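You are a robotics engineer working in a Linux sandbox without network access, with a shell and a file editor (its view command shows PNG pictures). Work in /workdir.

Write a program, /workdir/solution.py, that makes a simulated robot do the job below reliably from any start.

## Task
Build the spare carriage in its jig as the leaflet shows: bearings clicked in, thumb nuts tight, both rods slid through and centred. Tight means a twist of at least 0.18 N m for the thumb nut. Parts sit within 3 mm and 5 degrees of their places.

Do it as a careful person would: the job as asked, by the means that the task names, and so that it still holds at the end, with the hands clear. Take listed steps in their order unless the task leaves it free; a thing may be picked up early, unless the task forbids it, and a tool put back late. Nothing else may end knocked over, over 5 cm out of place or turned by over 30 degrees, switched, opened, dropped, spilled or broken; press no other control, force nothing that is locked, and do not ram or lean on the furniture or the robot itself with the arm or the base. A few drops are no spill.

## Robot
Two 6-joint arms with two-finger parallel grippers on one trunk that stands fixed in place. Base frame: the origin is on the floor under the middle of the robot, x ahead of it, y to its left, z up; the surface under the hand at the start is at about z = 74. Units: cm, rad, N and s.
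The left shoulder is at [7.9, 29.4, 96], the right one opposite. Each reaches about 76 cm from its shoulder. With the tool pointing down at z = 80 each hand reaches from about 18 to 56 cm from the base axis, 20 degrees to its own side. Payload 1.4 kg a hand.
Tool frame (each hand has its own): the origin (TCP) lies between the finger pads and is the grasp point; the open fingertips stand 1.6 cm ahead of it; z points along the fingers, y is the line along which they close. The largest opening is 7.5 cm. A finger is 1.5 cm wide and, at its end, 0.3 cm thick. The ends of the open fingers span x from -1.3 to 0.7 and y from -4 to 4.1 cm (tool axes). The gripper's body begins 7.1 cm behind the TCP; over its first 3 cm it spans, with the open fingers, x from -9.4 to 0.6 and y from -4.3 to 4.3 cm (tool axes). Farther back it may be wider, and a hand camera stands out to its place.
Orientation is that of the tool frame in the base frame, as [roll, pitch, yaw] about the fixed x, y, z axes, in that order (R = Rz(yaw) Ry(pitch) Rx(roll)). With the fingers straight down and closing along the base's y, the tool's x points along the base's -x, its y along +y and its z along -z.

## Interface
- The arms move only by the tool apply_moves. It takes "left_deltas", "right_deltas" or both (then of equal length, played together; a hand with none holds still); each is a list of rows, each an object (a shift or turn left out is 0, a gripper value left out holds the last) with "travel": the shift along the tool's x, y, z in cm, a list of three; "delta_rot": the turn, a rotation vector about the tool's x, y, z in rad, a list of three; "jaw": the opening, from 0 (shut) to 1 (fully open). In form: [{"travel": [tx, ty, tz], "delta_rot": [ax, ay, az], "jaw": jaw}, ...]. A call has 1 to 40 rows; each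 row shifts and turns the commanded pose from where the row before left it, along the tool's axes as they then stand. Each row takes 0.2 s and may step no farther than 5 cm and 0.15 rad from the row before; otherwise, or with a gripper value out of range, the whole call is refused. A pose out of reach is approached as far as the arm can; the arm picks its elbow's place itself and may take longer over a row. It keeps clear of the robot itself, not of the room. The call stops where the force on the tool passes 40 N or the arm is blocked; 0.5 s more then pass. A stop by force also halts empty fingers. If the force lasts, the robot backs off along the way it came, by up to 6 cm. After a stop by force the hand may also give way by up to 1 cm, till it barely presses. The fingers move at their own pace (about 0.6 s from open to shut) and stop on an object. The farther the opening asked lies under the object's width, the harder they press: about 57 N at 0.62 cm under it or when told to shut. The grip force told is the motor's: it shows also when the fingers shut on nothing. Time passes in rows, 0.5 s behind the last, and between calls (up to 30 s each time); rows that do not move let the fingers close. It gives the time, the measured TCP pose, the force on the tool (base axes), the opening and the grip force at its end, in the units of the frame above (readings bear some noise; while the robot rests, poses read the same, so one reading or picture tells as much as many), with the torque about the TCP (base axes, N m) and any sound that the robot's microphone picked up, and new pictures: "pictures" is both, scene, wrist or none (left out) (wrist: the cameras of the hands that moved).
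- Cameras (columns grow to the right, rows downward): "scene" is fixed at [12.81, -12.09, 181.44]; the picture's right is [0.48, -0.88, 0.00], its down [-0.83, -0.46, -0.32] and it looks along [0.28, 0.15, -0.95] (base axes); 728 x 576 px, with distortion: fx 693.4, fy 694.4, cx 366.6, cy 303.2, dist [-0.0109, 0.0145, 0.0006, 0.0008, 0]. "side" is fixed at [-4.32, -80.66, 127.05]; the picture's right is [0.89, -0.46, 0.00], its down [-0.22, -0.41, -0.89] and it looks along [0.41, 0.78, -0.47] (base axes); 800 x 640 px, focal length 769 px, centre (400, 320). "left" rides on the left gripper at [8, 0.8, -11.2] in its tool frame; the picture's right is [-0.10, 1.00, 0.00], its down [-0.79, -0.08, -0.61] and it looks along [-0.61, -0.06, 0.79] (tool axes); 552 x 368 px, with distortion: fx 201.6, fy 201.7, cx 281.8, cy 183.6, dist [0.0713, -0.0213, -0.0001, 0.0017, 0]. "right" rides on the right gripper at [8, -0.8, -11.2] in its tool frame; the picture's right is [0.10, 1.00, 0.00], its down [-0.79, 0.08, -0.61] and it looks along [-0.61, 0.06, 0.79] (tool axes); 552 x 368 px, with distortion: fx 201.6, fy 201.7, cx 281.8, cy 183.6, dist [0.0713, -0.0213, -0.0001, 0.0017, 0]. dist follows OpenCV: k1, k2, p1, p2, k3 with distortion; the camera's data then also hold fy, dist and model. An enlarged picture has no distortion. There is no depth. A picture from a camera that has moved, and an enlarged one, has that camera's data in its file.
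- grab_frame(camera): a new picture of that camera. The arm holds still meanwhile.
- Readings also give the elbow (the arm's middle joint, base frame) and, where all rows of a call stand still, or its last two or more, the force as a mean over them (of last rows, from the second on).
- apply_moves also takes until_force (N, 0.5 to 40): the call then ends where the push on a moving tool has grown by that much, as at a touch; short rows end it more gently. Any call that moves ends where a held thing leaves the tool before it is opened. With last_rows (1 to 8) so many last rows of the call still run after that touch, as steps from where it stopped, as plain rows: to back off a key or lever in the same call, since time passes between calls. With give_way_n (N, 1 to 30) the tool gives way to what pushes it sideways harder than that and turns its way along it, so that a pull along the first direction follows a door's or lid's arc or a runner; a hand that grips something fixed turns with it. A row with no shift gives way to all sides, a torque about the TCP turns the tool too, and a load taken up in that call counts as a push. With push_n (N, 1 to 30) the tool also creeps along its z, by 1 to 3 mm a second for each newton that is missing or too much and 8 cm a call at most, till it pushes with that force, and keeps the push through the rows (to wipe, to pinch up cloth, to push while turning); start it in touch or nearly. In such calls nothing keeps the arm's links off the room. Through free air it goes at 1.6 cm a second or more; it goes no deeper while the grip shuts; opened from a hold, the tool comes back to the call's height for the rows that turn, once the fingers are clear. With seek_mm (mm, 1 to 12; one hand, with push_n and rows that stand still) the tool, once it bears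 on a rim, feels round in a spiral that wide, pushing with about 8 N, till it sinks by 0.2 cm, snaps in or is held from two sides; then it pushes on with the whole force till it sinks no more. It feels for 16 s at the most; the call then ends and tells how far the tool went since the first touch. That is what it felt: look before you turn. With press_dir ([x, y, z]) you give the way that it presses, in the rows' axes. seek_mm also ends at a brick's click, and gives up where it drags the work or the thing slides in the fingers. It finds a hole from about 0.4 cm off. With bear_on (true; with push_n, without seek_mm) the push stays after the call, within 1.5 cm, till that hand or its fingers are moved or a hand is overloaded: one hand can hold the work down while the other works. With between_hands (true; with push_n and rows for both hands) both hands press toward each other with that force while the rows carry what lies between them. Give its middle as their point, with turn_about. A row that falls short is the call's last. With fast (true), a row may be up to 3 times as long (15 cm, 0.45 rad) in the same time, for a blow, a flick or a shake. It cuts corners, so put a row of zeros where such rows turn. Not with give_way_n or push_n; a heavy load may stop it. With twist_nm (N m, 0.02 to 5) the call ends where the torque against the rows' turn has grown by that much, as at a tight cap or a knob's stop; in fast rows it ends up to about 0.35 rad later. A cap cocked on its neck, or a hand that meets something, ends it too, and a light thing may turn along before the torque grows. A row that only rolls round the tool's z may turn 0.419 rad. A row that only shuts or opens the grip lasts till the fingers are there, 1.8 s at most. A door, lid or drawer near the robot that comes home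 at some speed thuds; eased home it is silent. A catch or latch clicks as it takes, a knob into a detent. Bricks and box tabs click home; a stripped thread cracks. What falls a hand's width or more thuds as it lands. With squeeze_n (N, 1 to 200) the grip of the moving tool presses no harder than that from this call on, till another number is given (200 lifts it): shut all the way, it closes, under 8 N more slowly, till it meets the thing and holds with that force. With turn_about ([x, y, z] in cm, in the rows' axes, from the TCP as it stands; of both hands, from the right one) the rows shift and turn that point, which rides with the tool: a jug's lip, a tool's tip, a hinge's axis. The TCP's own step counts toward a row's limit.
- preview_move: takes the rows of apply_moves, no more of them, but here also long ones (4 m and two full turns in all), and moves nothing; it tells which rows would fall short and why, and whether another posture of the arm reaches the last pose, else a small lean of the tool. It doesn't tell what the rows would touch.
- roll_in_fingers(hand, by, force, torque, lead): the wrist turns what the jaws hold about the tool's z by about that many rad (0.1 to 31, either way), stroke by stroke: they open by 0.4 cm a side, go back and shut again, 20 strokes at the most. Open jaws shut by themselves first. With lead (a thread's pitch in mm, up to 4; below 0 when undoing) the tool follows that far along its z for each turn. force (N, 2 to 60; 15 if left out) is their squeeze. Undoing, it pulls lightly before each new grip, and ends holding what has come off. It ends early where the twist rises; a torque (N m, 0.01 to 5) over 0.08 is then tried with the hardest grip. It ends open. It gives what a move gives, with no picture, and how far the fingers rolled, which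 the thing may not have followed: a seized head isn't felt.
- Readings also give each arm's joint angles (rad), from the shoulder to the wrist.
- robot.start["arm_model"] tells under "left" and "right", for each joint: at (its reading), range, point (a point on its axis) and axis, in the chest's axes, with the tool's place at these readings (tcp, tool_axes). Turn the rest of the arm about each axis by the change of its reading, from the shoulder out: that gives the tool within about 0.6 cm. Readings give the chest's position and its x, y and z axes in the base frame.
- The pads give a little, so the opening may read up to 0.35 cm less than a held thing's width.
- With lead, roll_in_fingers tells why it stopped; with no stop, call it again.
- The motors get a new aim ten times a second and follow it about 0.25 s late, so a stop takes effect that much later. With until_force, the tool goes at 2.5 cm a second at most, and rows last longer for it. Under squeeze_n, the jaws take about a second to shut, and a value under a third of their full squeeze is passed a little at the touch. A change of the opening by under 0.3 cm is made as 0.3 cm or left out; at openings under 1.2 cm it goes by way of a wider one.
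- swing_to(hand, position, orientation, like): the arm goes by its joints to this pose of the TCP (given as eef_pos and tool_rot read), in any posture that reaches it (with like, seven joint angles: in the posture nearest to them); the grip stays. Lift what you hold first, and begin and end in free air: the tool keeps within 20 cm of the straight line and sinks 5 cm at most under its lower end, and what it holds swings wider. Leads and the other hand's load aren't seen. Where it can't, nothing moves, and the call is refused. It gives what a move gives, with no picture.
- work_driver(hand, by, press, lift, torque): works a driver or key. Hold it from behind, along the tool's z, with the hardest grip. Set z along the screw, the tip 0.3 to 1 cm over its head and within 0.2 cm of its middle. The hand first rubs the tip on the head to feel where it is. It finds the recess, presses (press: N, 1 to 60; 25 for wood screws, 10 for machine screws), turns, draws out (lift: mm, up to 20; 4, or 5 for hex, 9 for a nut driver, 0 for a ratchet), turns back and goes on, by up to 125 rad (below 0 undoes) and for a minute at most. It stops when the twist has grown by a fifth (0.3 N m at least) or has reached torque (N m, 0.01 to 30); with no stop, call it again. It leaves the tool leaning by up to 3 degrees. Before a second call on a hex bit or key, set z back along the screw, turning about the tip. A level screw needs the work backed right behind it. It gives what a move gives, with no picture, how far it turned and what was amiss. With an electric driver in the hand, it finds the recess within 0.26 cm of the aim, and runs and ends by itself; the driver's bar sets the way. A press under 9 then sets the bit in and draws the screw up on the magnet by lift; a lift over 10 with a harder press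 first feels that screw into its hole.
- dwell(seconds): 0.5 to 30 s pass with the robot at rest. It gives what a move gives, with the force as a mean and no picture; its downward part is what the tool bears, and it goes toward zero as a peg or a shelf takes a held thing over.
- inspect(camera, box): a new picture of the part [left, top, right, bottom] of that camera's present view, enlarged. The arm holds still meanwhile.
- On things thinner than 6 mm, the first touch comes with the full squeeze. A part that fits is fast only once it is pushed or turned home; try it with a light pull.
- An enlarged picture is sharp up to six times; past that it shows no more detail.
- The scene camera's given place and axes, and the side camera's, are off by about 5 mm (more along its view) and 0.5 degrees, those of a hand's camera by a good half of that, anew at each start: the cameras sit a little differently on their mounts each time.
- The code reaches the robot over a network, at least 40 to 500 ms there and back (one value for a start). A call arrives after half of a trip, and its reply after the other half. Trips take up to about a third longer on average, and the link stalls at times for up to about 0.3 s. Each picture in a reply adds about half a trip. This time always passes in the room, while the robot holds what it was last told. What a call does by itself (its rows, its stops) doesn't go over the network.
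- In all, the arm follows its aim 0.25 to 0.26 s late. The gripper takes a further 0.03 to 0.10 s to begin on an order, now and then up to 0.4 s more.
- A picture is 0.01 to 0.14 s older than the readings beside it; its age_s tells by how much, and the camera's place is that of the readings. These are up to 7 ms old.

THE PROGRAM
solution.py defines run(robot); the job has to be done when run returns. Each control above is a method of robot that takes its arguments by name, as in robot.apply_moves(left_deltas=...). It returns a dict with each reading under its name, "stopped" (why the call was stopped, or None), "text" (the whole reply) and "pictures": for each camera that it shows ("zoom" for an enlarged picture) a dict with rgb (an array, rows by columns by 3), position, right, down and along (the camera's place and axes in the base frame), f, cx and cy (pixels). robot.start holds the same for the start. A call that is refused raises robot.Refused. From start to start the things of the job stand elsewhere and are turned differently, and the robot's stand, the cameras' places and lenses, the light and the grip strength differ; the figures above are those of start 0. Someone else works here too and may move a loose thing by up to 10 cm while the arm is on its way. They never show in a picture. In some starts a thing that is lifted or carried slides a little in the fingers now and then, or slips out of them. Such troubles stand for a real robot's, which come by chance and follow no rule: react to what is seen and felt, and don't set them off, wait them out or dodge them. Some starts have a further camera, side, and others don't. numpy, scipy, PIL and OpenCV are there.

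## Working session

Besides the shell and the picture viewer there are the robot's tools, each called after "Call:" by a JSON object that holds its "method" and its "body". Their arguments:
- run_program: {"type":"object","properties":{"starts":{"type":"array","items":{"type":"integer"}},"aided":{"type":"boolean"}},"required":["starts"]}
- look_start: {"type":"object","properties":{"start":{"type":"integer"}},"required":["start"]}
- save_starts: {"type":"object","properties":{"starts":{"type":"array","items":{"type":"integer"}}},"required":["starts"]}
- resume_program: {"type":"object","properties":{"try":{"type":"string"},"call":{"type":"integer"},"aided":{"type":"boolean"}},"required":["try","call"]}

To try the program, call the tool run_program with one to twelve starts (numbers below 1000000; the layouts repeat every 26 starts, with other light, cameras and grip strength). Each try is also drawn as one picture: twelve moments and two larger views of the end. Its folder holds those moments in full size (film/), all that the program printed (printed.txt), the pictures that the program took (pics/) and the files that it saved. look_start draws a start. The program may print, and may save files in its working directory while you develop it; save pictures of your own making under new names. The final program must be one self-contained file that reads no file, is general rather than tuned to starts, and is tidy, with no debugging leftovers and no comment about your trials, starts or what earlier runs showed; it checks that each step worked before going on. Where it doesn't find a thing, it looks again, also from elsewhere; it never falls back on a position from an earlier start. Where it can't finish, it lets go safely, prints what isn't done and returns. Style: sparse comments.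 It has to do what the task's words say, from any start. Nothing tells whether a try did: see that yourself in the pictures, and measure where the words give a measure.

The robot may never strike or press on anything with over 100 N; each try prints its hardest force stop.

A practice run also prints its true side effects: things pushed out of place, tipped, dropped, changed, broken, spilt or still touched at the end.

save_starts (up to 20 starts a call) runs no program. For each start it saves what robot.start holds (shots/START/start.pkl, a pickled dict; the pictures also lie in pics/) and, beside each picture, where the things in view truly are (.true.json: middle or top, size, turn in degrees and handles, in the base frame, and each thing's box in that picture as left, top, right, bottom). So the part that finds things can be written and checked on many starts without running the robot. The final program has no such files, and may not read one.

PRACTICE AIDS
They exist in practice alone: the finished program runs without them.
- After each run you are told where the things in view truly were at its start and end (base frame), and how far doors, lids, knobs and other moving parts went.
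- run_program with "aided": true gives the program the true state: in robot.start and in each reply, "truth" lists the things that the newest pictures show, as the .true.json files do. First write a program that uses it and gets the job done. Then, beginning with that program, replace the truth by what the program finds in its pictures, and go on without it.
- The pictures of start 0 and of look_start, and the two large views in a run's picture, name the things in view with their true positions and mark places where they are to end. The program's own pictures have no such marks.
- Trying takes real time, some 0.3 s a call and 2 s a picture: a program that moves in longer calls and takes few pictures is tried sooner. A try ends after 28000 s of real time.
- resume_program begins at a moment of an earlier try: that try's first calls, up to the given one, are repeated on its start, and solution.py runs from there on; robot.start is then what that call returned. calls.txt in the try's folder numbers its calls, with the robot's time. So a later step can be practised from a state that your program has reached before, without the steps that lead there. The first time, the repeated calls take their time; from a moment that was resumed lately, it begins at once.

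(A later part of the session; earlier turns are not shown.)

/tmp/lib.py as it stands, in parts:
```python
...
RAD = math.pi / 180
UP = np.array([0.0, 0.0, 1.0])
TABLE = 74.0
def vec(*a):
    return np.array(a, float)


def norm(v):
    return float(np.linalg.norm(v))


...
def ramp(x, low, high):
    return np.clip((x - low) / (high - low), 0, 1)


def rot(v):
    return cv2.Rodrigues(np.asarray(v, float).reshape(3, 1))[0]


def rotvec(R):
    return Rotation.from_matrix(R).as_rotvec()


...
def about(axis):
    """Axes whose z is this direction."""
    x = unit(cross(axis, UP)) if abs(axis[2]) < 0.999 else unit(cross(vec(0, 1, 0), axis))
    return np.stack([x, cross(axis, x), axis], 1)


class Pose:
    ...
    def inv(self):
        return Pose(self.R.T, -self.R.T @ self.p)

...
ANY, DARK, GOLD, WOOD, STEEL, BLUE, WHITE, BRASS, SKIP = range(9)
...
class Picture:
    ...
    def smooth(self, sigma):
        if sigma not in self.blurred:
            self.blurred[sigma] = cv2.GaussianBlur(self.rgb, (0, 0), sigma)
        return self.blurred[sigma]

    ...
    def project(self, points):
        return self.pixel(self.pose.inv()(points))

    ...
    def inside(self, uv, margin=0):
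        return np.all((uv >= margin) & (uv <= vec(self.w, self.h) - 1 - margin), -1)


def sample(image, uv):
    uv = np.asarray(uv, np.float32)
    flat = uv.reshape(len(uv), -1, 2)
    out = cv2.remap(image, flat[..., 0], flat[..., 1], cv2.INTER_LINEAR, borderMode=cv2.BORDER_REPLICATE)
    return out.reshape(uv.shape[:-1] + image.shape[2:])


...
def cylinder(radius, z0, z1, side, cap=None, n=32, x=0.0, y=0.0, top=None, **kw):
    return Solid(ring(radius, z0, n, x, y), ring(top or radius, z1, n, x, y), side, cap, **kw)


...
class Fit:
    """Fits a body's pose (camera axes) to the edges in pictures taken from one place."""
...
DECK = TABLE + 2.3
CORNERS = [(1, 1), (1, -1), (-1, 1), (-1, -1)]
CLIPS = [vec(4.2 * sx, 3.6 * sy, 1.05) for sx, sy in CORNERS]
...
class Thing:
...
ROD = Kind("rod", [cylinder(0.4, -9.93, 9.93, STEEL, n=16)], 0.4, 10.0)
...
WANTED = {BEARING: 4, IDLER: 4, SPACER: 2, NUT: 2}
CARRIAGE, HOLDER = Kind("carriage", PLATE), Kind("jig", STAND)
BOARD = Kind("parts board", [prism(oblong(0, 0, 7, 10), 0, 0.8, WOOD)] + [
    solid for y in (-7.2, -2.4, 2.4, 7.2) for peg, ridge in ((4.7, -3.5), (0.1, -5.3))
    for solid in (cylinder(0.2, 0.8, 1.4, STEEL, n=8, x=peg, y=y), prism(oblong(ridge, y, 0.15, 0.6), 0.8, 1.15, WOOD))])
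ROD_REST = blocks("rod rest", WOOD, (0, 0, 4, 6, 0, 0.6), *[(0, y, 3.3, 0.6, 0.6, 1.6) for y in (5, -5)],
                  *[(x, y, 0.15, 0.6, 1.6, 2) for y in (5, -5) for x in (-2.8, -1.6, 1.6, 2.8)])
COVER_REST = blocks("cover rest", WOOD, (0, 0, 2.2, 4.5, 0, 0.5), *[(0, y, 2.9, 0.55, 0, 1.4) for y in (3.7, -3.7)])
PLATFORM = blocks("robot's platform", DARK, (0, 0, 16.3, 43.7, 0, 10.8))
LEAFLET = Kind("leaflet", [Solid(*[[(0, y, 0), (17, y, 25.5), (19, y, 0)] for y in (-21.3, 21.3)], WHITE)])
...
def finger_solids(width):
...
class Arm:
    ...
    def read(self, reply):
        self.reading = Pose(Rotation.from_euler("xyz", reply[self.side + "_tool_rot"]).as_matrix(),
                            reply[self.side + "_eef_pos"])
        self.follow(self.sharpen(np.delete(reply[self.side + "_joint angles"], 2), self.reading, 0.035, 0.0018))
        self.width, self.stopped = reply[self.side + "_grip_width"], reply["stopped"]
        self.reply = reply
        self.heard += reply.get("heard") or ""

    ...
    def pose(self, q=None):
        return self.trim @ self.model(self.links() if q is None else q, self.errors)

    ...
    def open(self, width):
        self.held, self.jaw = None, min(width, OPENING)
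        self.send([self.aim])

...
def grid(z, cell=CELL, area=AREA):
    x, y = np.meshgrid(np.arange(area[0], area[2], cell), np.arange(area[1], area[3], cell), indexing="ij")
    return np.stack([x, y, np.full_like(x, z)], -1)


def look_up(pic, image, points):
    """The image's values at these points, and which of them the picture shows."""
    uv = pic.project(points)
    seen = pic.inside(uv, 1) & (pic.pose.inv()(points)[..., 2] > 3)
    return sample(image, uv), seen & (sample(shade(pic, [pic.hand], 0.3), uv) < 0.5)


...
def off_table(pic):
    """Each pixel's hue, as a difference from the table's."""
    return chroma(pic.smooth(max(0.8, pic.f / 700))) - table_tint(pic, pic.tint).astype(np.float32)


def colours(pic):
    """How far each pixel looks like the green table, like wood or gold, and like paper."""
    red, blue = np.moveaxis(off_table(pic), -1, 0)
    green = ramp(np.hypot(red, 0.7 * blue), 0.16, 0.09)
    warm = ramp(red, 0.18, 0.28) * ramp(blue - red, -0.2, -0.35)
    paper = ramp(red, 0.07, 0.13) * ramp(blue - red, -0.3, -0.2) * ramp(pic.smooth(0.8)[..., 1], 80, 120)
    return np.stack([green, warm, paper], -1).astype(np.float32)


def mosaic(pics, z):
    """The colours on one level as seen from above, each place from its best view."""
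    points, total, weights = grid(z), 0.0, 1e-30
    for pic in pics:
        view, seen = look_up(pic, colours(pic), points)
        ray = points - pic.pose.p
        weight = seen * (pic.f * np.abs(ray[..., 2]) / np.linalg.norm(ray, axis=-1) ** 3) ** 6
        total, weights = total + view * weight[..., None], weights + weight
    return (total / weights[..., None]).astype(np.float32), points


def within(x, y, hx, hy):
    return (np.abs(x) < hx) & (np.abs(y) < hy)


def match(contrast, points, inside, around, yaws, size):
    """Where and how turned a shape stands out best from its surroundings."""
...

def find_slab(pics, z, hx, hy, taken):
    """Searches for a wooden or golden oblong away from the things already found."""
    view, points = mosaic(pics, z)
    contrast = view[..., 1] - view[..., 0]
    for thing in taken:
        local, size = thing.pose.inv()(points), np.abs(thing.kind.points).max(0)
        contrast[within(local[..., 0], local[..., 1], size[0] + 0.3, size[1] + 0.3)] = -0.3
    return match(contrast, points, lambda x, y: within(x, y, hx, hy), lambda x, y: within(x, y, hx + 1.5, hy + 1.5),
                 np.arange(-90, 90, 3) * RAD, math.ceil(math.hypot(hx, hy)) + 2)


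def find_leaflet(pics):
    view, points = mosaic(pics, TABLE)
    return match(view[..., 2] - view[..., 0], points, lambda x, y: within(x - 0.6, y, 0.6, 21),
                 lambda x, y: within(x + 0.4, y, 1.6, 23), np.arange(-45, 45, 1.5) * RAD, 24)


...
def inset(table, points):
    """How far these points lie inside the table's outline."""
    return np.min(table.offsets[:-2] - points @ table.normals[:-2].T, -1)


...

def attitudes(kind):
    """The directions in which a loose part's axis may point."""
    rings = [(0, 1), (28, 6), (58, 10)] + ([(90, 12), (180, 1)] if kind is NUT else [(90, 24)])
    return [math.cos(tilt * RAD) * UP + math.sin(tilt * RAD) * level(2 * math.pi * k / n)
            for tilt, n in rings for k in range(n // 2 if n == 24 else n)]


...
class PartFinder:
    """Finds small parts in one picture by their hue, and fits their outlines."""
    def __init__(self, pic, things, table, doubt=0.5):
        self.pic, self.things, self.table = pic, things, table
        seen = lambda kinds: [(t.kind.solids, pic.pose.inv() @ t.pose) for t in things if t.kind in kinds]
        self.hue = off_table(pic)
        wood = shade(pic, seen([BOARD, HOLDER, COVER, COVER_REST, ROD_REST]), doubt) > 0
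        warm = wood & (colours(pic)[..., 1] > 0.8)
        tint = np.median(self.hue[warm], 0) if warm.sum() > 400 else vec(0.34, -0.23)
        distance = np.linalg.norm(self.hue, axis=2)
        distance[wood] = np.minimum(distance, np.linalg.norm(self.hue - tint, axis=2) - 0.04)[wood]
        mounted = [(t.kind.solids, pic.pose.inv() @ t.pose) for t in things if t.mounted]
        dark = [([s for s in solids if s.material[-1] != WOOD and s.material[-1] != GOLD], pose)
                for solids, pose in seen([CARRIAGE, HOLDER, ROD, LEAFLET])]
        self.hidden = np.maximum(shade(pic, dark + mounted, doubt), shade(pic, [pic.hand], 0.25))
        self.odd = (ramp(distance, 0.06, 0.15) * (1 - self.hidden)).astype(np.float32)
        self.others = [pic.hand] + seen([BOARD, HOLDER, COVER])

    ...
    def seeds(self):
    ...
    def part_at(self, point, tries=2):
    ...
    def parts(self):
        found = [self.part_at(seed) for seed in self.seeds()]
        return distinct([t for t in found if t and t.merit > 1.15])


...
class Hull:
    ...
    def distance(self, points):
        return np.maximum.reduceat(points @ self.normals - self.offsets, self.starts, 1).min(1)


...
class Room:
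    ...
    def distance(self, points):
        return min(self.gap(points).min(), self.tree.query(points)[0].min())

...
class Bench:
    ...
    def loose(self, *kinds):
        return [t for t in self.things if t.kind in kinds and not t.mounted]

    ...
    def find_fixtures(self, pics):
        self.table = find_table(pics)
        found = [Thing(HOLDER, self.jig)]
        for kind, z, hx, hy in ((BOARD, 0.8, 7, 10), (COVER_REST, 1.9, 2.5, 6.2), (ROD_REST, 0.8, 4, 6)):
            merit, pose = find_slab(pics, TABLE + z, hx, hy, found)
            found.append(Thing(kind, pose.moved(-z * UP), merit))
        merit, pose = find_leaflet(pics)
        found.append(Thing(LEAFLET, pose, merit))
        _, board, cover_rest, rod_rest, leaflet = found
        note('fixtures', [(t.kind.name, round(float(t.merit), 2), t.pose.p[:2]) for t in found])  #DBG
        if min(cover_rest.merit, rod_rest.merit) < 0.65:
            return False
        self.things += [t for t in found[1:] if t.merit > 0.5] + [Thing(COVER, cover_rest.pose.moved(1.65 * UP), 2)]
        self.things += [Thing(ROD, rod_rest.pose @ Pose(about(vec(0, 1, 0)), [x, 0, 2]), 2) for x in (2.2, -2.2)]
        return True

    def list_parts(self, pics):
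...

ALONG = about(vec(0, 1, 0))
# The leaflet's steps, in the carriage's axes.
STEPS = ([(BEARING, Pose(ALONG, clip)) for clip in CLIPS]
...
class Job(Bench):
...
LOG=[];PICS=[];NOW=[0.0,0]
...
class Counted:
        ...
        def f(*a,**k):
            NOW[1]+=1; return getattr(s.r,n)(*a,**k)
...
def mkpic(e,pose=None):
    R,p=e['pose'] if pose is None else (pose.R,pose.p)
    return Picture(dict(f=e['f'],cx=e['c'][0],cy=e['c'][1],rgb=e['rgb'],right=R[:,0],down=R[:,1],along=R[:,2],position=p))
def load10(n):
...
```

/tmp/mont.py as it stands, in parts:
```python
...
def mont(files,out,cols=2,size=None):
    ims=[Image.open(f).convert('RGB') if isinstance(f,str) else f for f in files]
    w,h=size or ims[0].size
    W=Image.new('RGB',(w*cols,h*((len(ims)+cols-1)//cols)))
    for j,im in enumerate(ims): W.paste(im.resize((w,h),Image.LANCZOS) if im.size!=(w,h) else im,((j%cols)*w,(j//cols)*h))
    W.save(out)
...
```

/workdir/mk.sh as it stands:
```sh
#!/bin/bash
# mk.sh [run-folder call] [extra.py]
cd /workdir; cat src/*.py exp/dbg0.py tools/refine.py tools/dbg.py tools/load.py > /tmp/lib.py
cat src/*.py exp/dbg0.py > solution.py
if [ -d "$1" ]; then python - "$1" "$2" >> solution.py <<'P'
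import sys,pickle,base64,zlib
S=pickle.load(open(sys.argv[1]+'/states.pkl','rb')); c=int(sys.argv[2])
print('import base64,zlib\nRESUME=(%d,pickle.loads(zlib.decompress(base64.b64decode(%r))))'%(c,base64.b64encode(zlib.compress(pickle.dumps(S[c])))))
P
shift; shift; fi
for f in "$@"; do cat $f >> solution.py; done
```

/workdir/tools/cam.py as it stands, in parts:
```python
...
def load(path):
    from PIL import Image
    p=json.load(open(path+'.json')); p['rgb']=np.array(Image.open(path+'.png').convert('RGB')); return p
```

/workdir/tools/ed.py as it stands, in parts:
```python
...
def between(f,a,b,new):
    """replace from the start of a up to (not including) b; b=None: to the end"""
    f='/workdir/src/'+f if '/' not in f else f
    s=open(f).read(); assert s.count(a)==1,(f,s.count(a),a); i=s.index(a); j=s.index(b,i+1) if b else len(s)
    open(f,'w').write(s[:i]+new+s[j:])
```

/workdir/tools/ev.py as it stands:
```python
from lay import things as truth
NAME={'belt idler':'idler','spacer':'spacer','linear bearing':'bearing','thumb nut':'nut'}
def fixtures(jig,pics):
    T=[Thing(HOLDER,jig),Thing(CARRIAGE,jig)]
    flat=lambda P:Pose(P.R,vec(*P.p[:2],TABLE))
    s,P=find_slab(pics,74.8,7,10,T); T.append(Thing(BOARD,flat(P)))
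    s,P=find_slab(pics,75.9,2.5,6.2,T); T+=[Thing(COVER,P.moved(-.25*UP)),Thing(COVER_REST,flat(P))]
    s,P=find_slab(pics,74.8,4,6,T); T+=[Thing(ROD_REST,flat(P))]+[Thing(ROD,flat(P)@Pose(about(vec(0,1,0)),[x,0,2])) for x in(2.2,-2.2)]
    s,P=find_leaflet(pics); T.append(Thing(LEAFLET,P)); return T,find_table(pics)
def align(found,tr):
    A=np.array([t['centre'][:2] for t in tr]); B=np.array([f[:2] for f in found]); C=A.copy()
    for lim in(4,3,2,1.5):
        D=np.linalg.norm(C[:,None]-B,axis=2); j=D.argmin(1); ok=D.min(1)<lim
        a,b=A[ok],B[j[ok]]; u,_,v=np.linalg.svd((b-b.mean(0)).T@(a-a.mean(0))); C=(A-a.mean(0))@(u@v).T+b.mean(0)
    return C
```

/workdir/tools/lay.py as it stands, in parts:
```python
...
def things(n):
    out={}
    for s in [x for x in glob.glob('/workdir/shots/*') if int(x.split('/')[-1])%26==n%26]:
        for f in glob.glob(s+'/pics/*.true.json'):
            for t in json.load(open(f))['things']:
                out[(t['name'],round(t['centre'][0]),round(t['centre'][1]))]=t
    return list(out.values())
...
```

View /tmp/o.png

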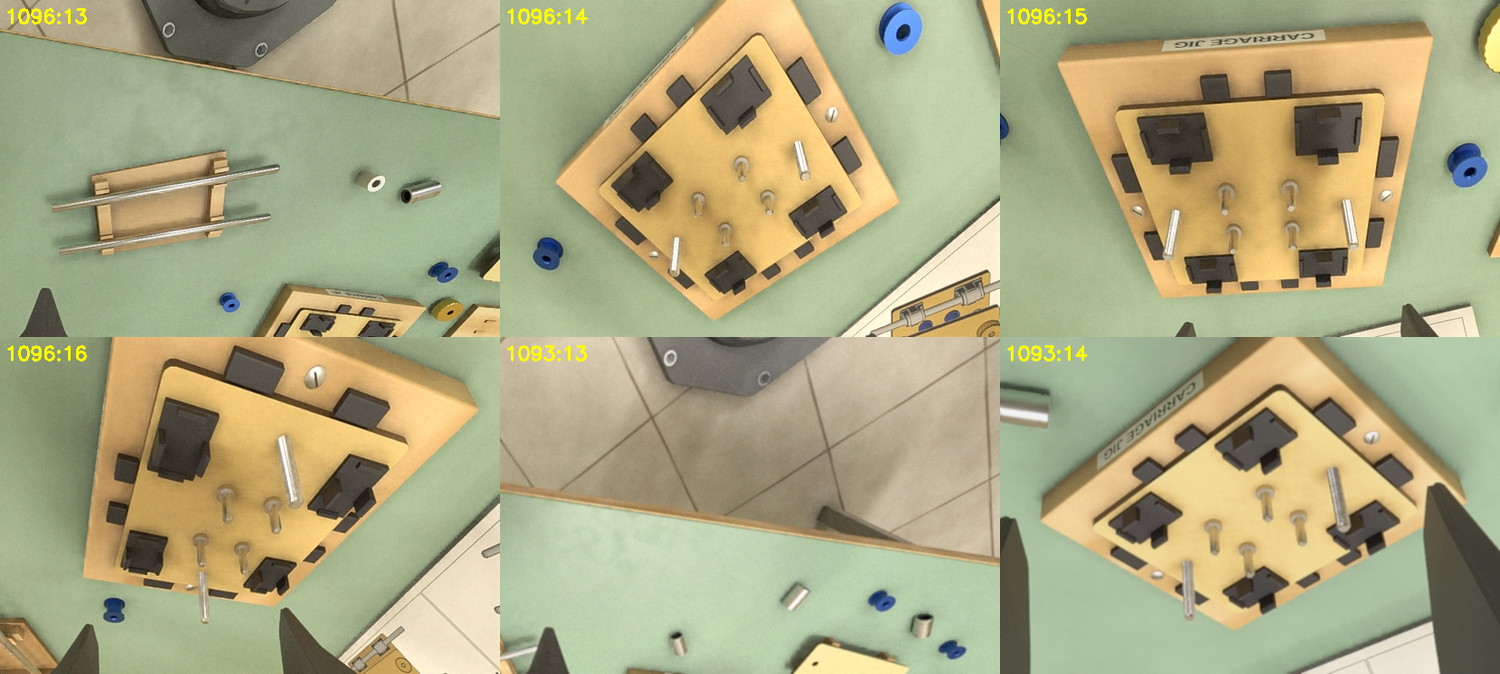

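```bash
cd /workdir && cat > tools/surveys.py <<'E'
import glob,re,sys
sys.path.insert(0,'/workdir/tools'); exec(open('/workdir/tools/ev.py').read())
def pics_of(d):
    L=pickle.load(open(d+'/log.pkl','rb')); pics=[]
    for i,e in enumerate(L['pics']):
        pic=mkpic(e); pic.tint=e['tint']; pic.links=e['links']; pic.side=e['side']; pic.eye=Pose(*e['eye']); pic.hand=(finger_solids(e['width']),pic.eye.inv()); pic.e=e; pic.n=i; pics.append(pic)
    PICS[:]=[dict(fits=[]) for _ in pics]
    return pics
def survey_of(d,more=False):
    n=int(d.split('start')[-1])
    if '/010_' in d:
        jig,pics=load10(n); return n,jig,[p for p in pics if p.tag in('near','far')]
    pics=pics_of(d); f=[p for p in pics if p.e['fits'] and p.e['fits'][0]['tag']=='sight'][4]
    jig=f.pose@Pose(*f.e['fits'][0]['pose']); jig=Pose(rot(rotvec(jig.R)[2]*UP),vec(*jig.p[:2],DECK))
    S=[p for p in pics if not p.e['fits'] and 415<p.f<430 and p.e['width']<1]
    return n,jig,S if more else S[:12]
ALL=sorted(glob.glob('/workdir/runs/010_*')+glob.glob('/workdir/runs/015_*'))
E
cat > /tmp/t.py <<'E'
exec(open('/tmp/lib.py').read()); exec(open('tools/surveys.py').read())
from PIL import Image; from mont import mont
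ims=[]
for d in [x for x in ALL if x[-4:] in('1096','1093','1116')]:
    n,jig,pics=survey_of(d); pts=grid(75.9); tot=0;W=1e-30
    for pic in pics:
        v,seen=look_up(pic,pic.rgb,pts); ray=pts-pic.pose.p; w=seen*(pic.f*np.abs(ray[...,2])/np.linalg.norm(ray,axis=-1)**3)**6; tot=tot+v*w[...,None];W=W+w
    rgb=tot/W[...,None]; view,_=mosaic(pics,75.9)
    ims+=[Image.fromarray(rgb.astype(np.uint8)[::-1,::-1]),Image.fromarray((view[...,[1,0,2]]*255).astype(np.uint8)[::-1,::-1])]
    c=[t for t in truth(n) if t['name']=='cover plate'][0]['centre']; i,j=int((c[0]-14)/.25),int((c[1]+66)/.25); print(n,c,rgb[i-2:i+3,j-2:j+3].mean((0,1)))
mont(ims,'/tmp/o.png',2,(768,492))
E
python /tmp/t.py
```

```text
1093 [46.7, 2.1, 75.6] [252.62 239.58 160.08]
1096 [34.2, 17.0, 75.6] [254.01 229.43 137.22]
1116 [34.2, 8.7, 75.6] [243.21 186.7  101.07]
```

View /tmp/o.png

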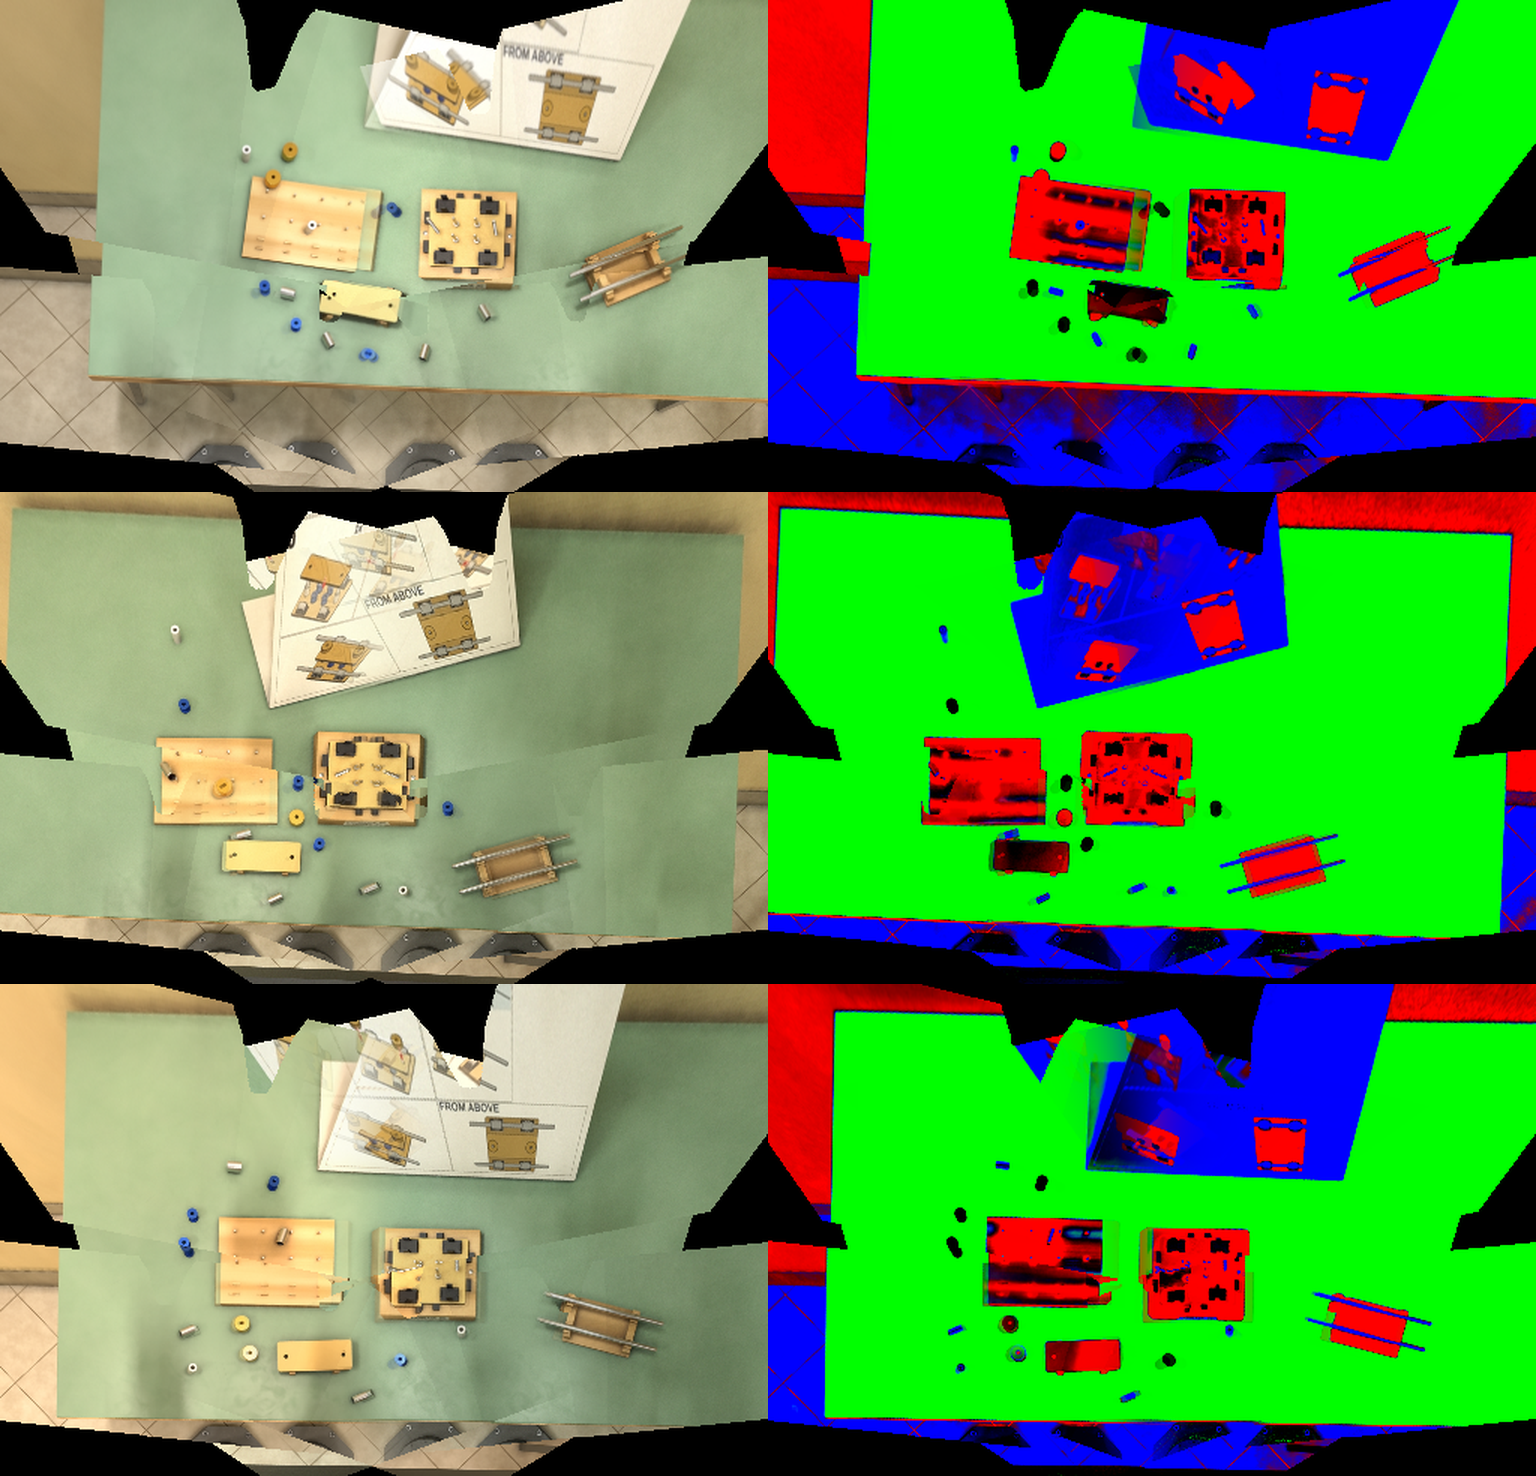

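```bash
cd /workdir && cp -r src /tmp/src_015 && cat > /tmp/e.py <<'E'
import sys; sys.path.insert(0,'/workdir/tools'); from ed import *
between('e_find.py','def colours(pic):','def mosaic(', '''def glare(pic):
    """Wood or gold so bright that the picture's red is at its limit."""
    rgb = pic.smooth(0.8)
    return ramp(rgb[..., 0], 232, 246) * ramp(rgb[..., 2], 215, 195)


def colours(pic):
    """How far each pixel looks like the green table, like wood or gold, and like paper."""
    red, blue = np.moveaxis(off_table(pic), -1, 0)
    green = ramp(np.hypot(red, 0.7 * blue), 0.16, 0.09)
    warm = ramp(red, 0.18, 0.28) * ramp(blue - red, -0.2, -0.35)
    paper = ramp(red, 0.07, 0.13) * ramp(blue - red, -0.3, -0.2) * ramp(pic.smooth(0.8)[..., 1], 80, 120)
    bright = glare(pic)
    return np.stack([green * (1 - bright), np.maximum(warm, bright), paper * (1 - bright)], -1).astype(np.float32)


''')
between('e_find.py','def find_slab(','def find_leaflet(','''def covered(points, things, margin):
    """Which points lie over or under these things."""
    mask = np.zeros(points.shape[:-1], bool)
    for thing in things:
        local, corners = thing.pose.inv()(points), thing.kind.points
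        mask |= np.all(np.abs(local - (corners.max(0) + corners.min(0)) / 2)[..., :2] < np.ptp(corners, axis=0)[:2] / 2 + margin, -1)
    return mask


def find_slab(pics, z, hx, hy, taken):
    """Searches for a wooden or golden oblong away from the things already found."""
    view, points = mosaic(pics, z)
    contrast = np.where(covered(points, taken, 0.3), -0.3, view[..., 1] - view[..., 0]).astype(np.float32)
    return match(contrast, points, lambda x, y: within(x, y, hx, hy), lambda x, y: within(x, y, hx + 1.5, hy + 1.5),
                 np.arange(-90, 90, 3) * RAD, math.ceil(math.hypot(hx, hy)) + 2)


def find_rod(pics, table, taken):
    """Searches for a long thin stripe on the table."""
    view, points = mosaic(pics, TABLE + 0.4)
    thin = cv2.morphologyEx(1 - view[..., 0], cv2.MORPH_TOPHAT, cv2.getStructuringElement(cv2.MORPH_ELLIPSE, (9, 9)))
    thin[covered(points, taken, 0.3) | (inset(table, points) < 0.5)] = 0
    merit, pose = match(2 * thin, points, lambda x, y: within(x, y, 0.4, 10), lambda x, y: within(x, y, 1.4, 11),
                        np.arange(-90, 90, 1.5) * RAD, 12)
    return merit, pose @ Pose(ALONG)


''')
sub('e_find.py','''        distance[wood] = np.minimum(distance, np.linalg.norm(self.hue - tint, axis=2) - 0.04)[wood]
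''','''        distance[wood] = np.minimum(distance, np.linalg.norm(self.hue - tint, axis=2) - 0.04)[wood]
        distance[wood & (glare(pic) > 0.5) & (self.hue[..., 1] > tint[1] - 0.15)] = 0
''')
sub('h_job.py','ALONG = about(vec(0, 1, 0))\n','')
sub('c_models.py','CORNERS = [','ALONG = about(vec(0, 1, 0))\nCORNERS = [')
sub('g_bench.py','Pose(about(vec(0, 1, 0)), [x, 0, 2])','Pose(ALONG, [x, 0, 2])')
sub('e_find.py','def attitudes(kind):','''def fit_rod(pics, pose, firmness, others, reaches, spare=3.0):
    """Fits a rod's sides, finds where along it they end, and fits the whole."""
    sides = Fit(pics, [cylinder(0.4, -10 - spare, 10 + spare, STEEL, n=16)], pose, firmness, others, reaches)
    if sides.count:
        along = np.concatenate([o.points[:, 2] for o in sides.outlines])
        shift = max(np.arange(-spare, spare, 0.05), key=lambda s: np.sum((sides.good - 0.3)[np.abs(along - s) < 10]) - abs(s))
        pose = sides.pose @ Pose(p=shift * UP)
    return Fit(pics, ROD.solids, pose, firmness, others, reaches[1:])


def attitudes(kind):''')
E
python /tmp/e.py && ./mk.sh && cat > /tmp/t.py <<'E'
exec(open('/tmp/lib.py').read()); exec(open('tools/surveys.py').read())
from multiprocessing import Pool
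def one(d):
    n,jig,pics=survey_of(d); job=Job.__new__(Job); job.jig=jig; job.things=[Thing(PLATFORM, Pose(p=TABLE * UP)),Thing(HOLDER,jig),Thing(CARRIAGE,jig)]
    LOG.clear(); ok=job.find_fixtures(pics); s='%d %s '%(n,ok)+' '.join('%s %.2f'%(t.kind.name,t.merit) for t in job.things[3:7])
    if not ok: return s+LOG[-1]
    s+=' | norod %.2f'%find_rod(pics,job.table,[t for t in job.things if t.kind in(HOLDER,BOARD,COVER_REST,ROD_REST,LEAFLET)])[0]
    job.list_parts(pics); P=job.loose(*WANTED); tr=[t for t in truth(n) if t['name'] in NAME]; C=align([p.pose.p for p in P],tr); used=set(); low=9
    for t,c in zip(tr,C):
        j=int(np.argmin([norm(p.pose.p[:2]-c) for p in P])); dd=norm(P[j].pose.p[:2]-c)
        if dd>2.2: s+='\n     MISSED %s %s'%(t['name'],t['centre'])
        else:
            used.add(j); low=min(low,P[j].merit)
            if P[j].kind.name!=NAME[t['name']]: s+='\n     WRONG %s as %s %s %s'%(t['name'],P[j].kind.name,t['centre'],np.round(P[j].info,2))
    for j,p in enumerate(P):
        if j not in used: s+='\n     EXTRA %s %s %s'%(p.kind.name,p.pose.p,np.round(p.info,2))
    return s+'\n     n %d low %.2f'%(len(tr),low)
cv2.setNumThreads(1)
with Pool(os.cpu_count()) as p:
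    for s in p.map(one,ALL): print(s)
E
nproc; time OMP_NUM_THREADS=1 python /tmp/t.py
```

```text
2
1040 True parts board 0.85 cover rest 0.89 rod rest 0.83 leaflet 0.76 | norod 0.24
     MISSED spacer [62.5, 12.4, 75.0]
     n 12 low 1.65
1041 False      0 c0 fixtures [('jig', 0.0, array([ 57.36, -15.74])), ('parts board', 0.87, array([59.5 , 10.75])), ('cover rest', 0.78, array([46.25,  1.75])), ('rod rest', 0.37, array([87.25, 49.5 ])), ('leaflet', 0.86, array([ 74.25, -20.75]))]
1042 True parts board 0.83 cover rest 0.88 rod rest 0.74 leaflet 0.68 | norod 0.26
     n 12 low 1.53
1043 False      0 c0 fixtures [('jig', 0.0, array([53.56, -5.65])), ('parts board', 0.93, array([54.75, 19.75])), ('cover rest', 0.86, array([36.5,  3. ])), ('rod rest', 0.61, array([ 48.25, -26.5 ])), ('leaflet', 0.89, array([72.5,  1.5]))]
1044 True parts board 0.83 cover rest 0.87 rod rest 0.80 leaflet 0.94 | norod 0.23
     EXTRA bearing [41.91  2.91 76.55] [ 0.4   0.82 38.    1.28]
     EXTRA bearing [41.98 -1.56 76.72] [ 0.43  0.69 36.    1.15]
     n 12 low 1.69
1045 False      0 c0 fixtures [('jig', 0.0, array([53.83, -7.27])), ('parts board', 0.89, array([53.75, 18.5 ])), ('cover rest', 0.87, array([39.75,  8.5 ])), ('rod rest', 0.56, array([ 49.5 , -28.25])), ('leaflet', 0.9, array([70.5, -6.5]))]
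1046 True parts board 0.80 cover rest 0.91 rod rest 0.70 leaflet 0.95 | norod 0.26
     n 12 low 1.65
1047 True parts board 0.91 cover rest 0.90 rod rest 0.73 leaflet 0.90 | norod 0.22
     WRONG linear bearing as spacer [34.3, 24.9, 74.7] [ 0.68  0.85 74.    1.58]
     EXTRA bearing [46.62  1.83 76.55] [ 0.43  0.88 43.    1.42]
     EXTRA bearing [46.33 -2.71 76.55] [ 0.42  0.86 36.    1.29]
     n 12 low 1.58
1048 True parts board 0.79 cover rest 0.89 rod rest 0.85 leaflet 0.92 | norod 0.29
     n 12 low 1.57
1049 True parts board 0.91 cover rest 0.87 rod rest 0.72 leaflet 0.83 | norod 0.25
     n 12 low 1.62
1050 False      0 c0 fixtures [('jig', 0.0, array([60.2 ,  6.34])), ('parts board', 0.88, array([61.75, 31.5 ])), ('cover rest', 0.92, array([43.25, 24.  ])), ('rod rest', 0.51, array([ 50.25, -20.  ])), ('leaflet', 0.82, array([80.25, -2.75]))]
1051 True parts board 0.91 cover rest 0.90 rod rest 0.72 leaflet 0.82 | norod 0.26
     MISSED belt idler [78.6, 22.3, 74.7]
     n 12 low 1.51
1092 True parts board 0.84 cover rest 0.88 rod rest 0.80 leaflet 0.91 | norod 0.26
     EXTRA bearing [35.71 -7.57 74.75] [ 0.43  0.72 64.    1.25]
     n 12 low 1.77
1093 True parts board 0.82 cover rest 0.76 rod rest 0.69 leaflet 0.90 | norod 0.21
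     EXTRA bearing [ 49.21 -18.03  74.75] [ 0.43  0.83 46.    1.36]
     EXTRA nut [50.29 -6.37 75.35] [ 0.46  0.71 73.    1.17]
     n 12 low 1.57
1094 True parts board 0.84 cover rest 0.90 rod rest 0.77 leaflet 0.89 | norod 0.27
     n 12 low 1.61
1095 True parts board 0.86 cover rest 0.89 rod rest 0.78 leaflet 0.78 | norod 0.22
     n 12 low 1.71
1096 True parts board 0.84 cover rest 0.84 rod rest 0.77 leaflet 0.87 | norod 0.27
     MISSED linear bearing [47.9, 33.8, 75.5]
     EXTRA nut [44.06 -8.67 75.45] [ 0.46  0.73 56.    1.2 ]
     n 12 low 1.64
1098 True parts board 0.84 cover rest 0.86 rod rest 0.80 leaflet 0.94 | norod 0.28
     EXTRA bearing [45.93 -0.74 74.75] [ 0.43  0.83 53.    1.3 ]
     EXTRA bearing [46.21  3.14 74.86] [ 0.43  0.73 59.    1.24]
     n 12 low 1.70
1099 True parts board 0.90 cover rest 0.88 rod rest 0.75 leaflet 0.94 | norod 0.26
     n 12 low 1.71
1100 True parts board 0.85 cover rest 0.86 rod rest 0.82 leaflet 0.91 | norod 0.23
     WRONG linear bearing as spacer [62.9, 21.4, 74.7] [ 0.77  0.85 65.    1.67]
     n 12 low 1.62
1105 True parts board 0.85 cover rest 0.84 rod rest 0.78 leaflet 0.95 | norod 0.26
     EXTRA nut [44.72 -8.97 75.41] [ 0.4   0.79 47.    1.19]
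     n 12 low 1.55
1107 True parts board 0.87 cover rest 0.91 rod rest 0.81 leaflet 0.87 | norod 0.23
     EXTRA bearing [92.02 20.98 74.9 ] [ 0.43  0.71 35.    1.15]
     n 12 low 1.72
1109 True parts board 0.84 cover rest 0.90 rod rest 0.81 leaflet 0.92 | norod 0.25
     n 12 low 1.66
1116 True parts board 0.82 cover rest 0.90 rod rest 0.80 leaflet 0.83 | norod 0.26
     EXTRA bearing [35.06  2.3  74.95] [ 0.54  0.89 74.    1.53]
     EXTRA nut [40.9 -0.7 75.4] [ 0.5   0.76 62.    1.25]
     n 12 low 1.56
real	1m28.610s
user	2m49.447s
sys	0m1.404s
```

```bash
cd /workdir && cat > /tmp/t.py <<'E'
exec(open('/tmp/lib.py').read()); exec(open('tools/surveys.py').read())
from PIL import Image; from mont import mont
ims=[]
for d,c in (('015_start1096',vec(48.5,35.5,75.5)),('015_start1100',vec(63.3,22,74.7))):
    n,jig,pics=survey_of('/workdir/runs/'+d,True); job=Job.__new__(Job); job.jig=jig; job.things=[Thing(PLATFORM, Pose(p=TABLE * UP)),Thing(HOLDER,jig),Thing(CARRIAGE,jig)]
    job.find_fixtures(pics)
    for pic in pics:
        uv=pic.project(c)
        if pic.inside(uv,15):
            F=PartFinder(pic,job.things,job.table,.8); near=[s for s in F.seeds() if norm((s-c)[:2])<3]; ps=[F.part_at(s) for s in near]
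            print(n,pic.n,'%.0f'%norm(c-pic.pose.p),[(p.kind.name,p.pose.p,np.round(p.info,2)) if p else None for p in ps])
            a=uv+np.stack(np.meshgrid(*[np.arange(-100,100)/2.5]*2),-1)
            ims.append(Image.fromarray(np.hstack([sample(pic.rgb,a),np.repeat(sample(F.odd,a)[...,None],3,2)*255]).astype(np.uint8)))
mont(ims,'/tmp/o.png',4)
E
python /tmp/t.py
```

```text
1096 22 49 [('spacer', array([48.48, 32.82, 75.94]), array([ 0.41,  0.59, 58.  ,  0.45]))]
1096 25 39 [('bearing', array([49.14, 34.94, 75.41]), array([ 0.66,  0.95, 73.  ,  1.76]))]
1100 9 61 [('bearing', array([63.65, 21.95, 74.68]), array([ 0.69,  0.92, 62.  ,  1.76]))]
1100 19 41 [('bearing', array([63.84, 23.31, 74.66]), array([ 0.62,  0.89, 46.  ,  1.67]))]
1100 20 41 [('spacer', array([64.1 , 23.29, 74.63]), array([ 0.77,  0.85, 65.  ,  1.67]))]
```

View /tmp/o.png

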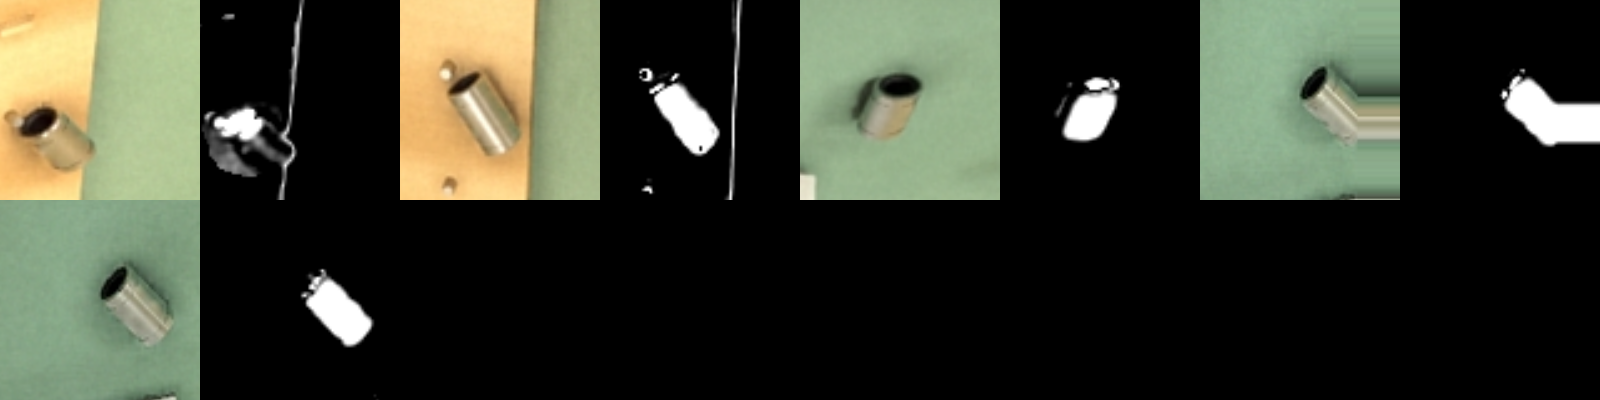

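```bash
cd /workdir && cat > /tmp/e.py <<'E'
import sys; sys.path.insert(0,'/workdir/tools'); from ed import *
sub('e_find.py','''        self.odd = (ramp(distance, 0.06, 0.15) * (1 - self.hidden)).astype(np.float32)
''','''        light = pic.smooth(0.8)[..., 1]
        black = ramp(light / np.median(light), 0.33, 0.22)
        self.odd = (np.maximum(ramp(distance, 0.06, 0.15), black) * (1 - self.hidden)).astype(np.float32)
''')
E
python /tmp/e.py && ./mk.sh && cat > tools/evall.py <<'E'
exec(open('/tmp/lib.py').read()); exec(open('tools/surveys.py').read())
from multiprocessing import Pool
def one(d):
    n,jig,pics=survey_of(d); job=Job.__new__(Job); job.jig=jig; job.things=[Thing(PLATFORM, Pose(p=TABLE * UP)),Thing(HOLDER,jig),Thing(CARRIAGE,jig)]
    LOG.clear(); ok=job.find_fixtures(pics); s='%d'%n
    if not ok: return s+' nofix',[]
    job.list_parts(pics); P=job.loose(*WANTED); tr=[t for t in truth(n) if t['name'] in NAME]; C=align([p.pose.p for p in P],tr); used=set(); low=9
    for t,c in zip(tr,C):
        j=int(np.argmin([norm(p.pose.p[:2]-c) for p in P])); dd=norm(P[j].pose.p[:2]-c)
        if dd>2.2: s+='\n     MISSED %s %s'%(t['name'],t['centre'])
        else:
            used.add(j); low=min(low,P[j].merit)
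            if P[j].kind.name!=NAME[t['name']]: s+='\n     WRONG %s as %s %s %s'%(t['name'],P[j].kind.name,t['centre'],np.round(P[j].info,2))
    for j,p in enumerate(P):
        if j not in used: s+='\n     EXTRA %s %s %s'%(p.kind.name,p.pose.p,np.round(p.info,2))
    stat=[]
    allp=pics+([p for p in pics_of(d) if any(f['tag']=='seen' for f in p.e['fits'])][:8] if '/015' in d else [])
    for pic in allp:
        for p in PartFinder(pic,job.things,job.table,.8).parts():
            j=int(np.argmin(np.linalg.norm(C-p.pose.p[:2],axis=1))); D=norm(p.pose.p-pic.pose.p)
            stat.append((n,getattr(pic,'n',-1),NAME[tr[j]['name']] if norm(C[j]-p.pose.p[:2])<2.5 else 'none',p.kind.name,D,p.merit,p.pose.p))
    return s+' low %.2f'%low,stat
cv2.setNumThreads(1); S=[]
with Pool(2) as p:
    for s,st in p.map(one,[d for d in ALL if '/015' in d or len(sys.argv)>1]): print(s); S+=st
for lo,hi in((0,25),(25,40),(40,200)):
    T=[s for s in S if lo<=s[4]<hi]; print(lo,hi,'n',len(T),'wrong',[(s[0],s[1],s[2],s[3],round(s[5],2)) for s in T if s[2] not in('none',s[3])],'\n  false',[(s[0],s[1],s[3],round(float(s[5]),2)) for s in T if s[2]=='none'],'\n  merit pct',np.percentile([s[5] for s in T if s[2]==s[3]],[1,5,25,50]))
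E
time OMP_NUM_THREADS=1 python tools/evall.py
```

```text
1092
     EXTRA bearing [35.71 -7.58 74.75] [ 0.49  0.7  66.    1.29] low 1.77
1093
     EXTRA bearing [ 49.21 -18.03  74.75] [ 0.43  0.83 46.    1.36]
     EXTRA nut [50.29 -6.37 75.35] [ 0.46  0.71 73.    1.17] low 1.57
1094
     EXTRA bearing [31.37  0.31 74.89] [ 0.41  0.65 68.    1.16] low 1.73
1095
     EXTRA nut [35.68 -4.79 75.44] [ 0.45  0.7  71.    1.16] low 1.73
1096
     MISSED linear bearing [47.9, 33.8, 75.5]
     EXTRA nut [44.06 -8.67 75.45] [ 0.46  0.73 56.    1.2 ] low 1.64
1098
     EXTRA bearing [45.93 -0.74 74.75] [ 0.43  0.83 53.    1.3 ]
     EXTRA bearing [46.21  3.14 74.86] [ 0.43  0.73 59.    1.24] low 1.70
1099 low 1.71
1100 low 1.62
1105
     EXTRA nut [44.72 -8.97 75.41] [ 0.4   0.79 47.    1.19] low 1.75
1107
     EXTRA bearing [29.13  3.98 74.85] [ 0.4   0.61 93.    1.16]
     EXTRA bearing [92.02 20.98 74.9 ] [ 0.43  0.71 35.    1.15] low 1.72
1109 low 1.66
1116
     WRONG linear bearing as spacer [53.7, 14.2, 75.5] [ 0.56  0.83 92.    1.44]
     EXTRA bearing [35.06  2.3  74.95] [ 0.57  0.89 74.    1.56]
     EXTRA nut [40.9 -0.7 75.4] [ 0.5   0.76 62.    1.25] low 1.44
0 25 n 86 wrong [(1116, 32, 'spacer', 'bearing', np.float64(1.32))] 
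  false [(1093, 51, 'idler', 1.83), (1093, 54, 'idler', 1.78), (1093, 57, 'idler', 1.85), (1093, 57, 'spacer', 1.22), (1093, 60, 'idler', 1.82), (1093, 60, 'bearing', 1.2), (1093, 63, 'idler', 1.79), (1093, 63, 'bearing', 1.22), (1093, 66, 'idler', 1.83), (1093, 66, 'bearing', 1.26), (1095, 38, 'bearing', 1.74), (1095, 38, 'bearing', 1.17), (1098, 30, 'bearing', 1.69), (1099, 37, 'idler', 1.92), (1099, 40, 'idler', 1.95), (1099, 43, 'idler', 1.95), (1099, 46, 'idler', 1.94), (1099, 49, 'idler', 1.94), (1099, 52, 'idler', 1.96), (1107, 25, 'bearing', 1.64), (1107, 26, 'bearing', 1.45), (1107, 27, 'bearing', 1.65), (1109, 25, 'bearing', 1.4), (1109, 28, 'spacer', 1.4), (1109, 28, 'bearing', 1.18), (1109, 29, 'bearing', 1.48), (1109, 29, 'bearing', 1.32), (1109, 29, 'spacer', 1.24), (1109, 40, 'bearing', 1.74), (1109, 43, 'bearing', 1.76)] 
  merit pct [1.26 1.43 1.67 1.8 ]
25 40 n 78 wrong [(1100, 21, 'bearing', 'spacer', np.float64(1.19)), (1105, 24, 'bearing', 'spacer', np.float64(1.21))] 
  false [(1095, 46, 'nut', 1.3)] 
  merit pct [1.43 1.55 1.66 1.78]
40 200 n 360 wrong [(1093, 21, 'bearing', 'spacer', np.float64(1.48)), (1109, 11, 'bearing', 'spacer', np.float64(1.64)), (1116, 9, 'bearing', 'spacer', np.float64(1.44))] 
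  false [(1092, 13, 'bearing', 1.29), (1093, 10, 'bearing', 1.36), (1093, 19, 'nut', 1.17), (1094, 13, 'bearing', 1.16), (1095, 13, 'nut', 1.16), (1096, 13, 'nut', 1.2), (1098, 13, 'nut', 1.29), (1098, 23, 'bearing', 1.3), (1098, 23, 'bearing', 1.24), (1099, 13, 'bearing', 1.37), (1100, 23, 'nut', 1.45), (1105, 13, 'nut', 1.78), (1105, 13, 'nut', 1.19), (1107, 13, 'bearing', 1.16), (1107, 20, 'bearing', 1.15), (1116, 13, 'bearing', 1.56), (1116, 23, 'nut', 1.25)] 
  merit pct [1.31 1.56 1.73 1.81]
real	1m29.727s
user	2m48.455s
sys	0m1.943s
```

```bash
cd /workdir && cat > /tmp/t.py <<'E'
exec(open('/tmp/lib.py').read()); exec(open('tools/surveys.py').read())
from PIL import Image; from mont import mont
ims=[]
for d,idx in (('1109',(25,28,29)),('1093',(57,)),('1116',(32,13)),('1105',(13,)),('1107',(26,)),('1100',(23,))):
    d='/workdir/runs/015_start'+d; n,jig,pics=survey_of(d); job=Job.__new__(Job); job.jig=jig; job.things=[Thing(PLATFORM, Pose(p=TABLE * UP)),Thing(HOLDER,jig),Thing(CARRIAGE,jig)]
    job.find_fixtures(pics); A=pics_of(d)
    for i in idx:
        pic=A[i]; im=pic.rgb.astype(np.uint8).copy()
        for p in PartFinder(pic,job.things,job.table,.5).parts():
            for uv in pic.project(p.pose(p.kind.points[::3])): cv2.circle(im,tuple(map(int,uv)),0,(255,0,255))
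            cv2.putText(im,'%s %.2f'%(p.kind.name,p.merit),tuple(map(int,pic.project(p.pose.p)+[-30,-20])),0,.5,(255,0,0),1)
        cv2.putText(im,'%d:%d'%(n,i),(5,20),0,.6,(255,255,0),2); ims.append(Image.fromarray(im))
mont(ims,'/tmp/o.png',3)
E
python /tmp/t.py
```

```text
(no output)
```

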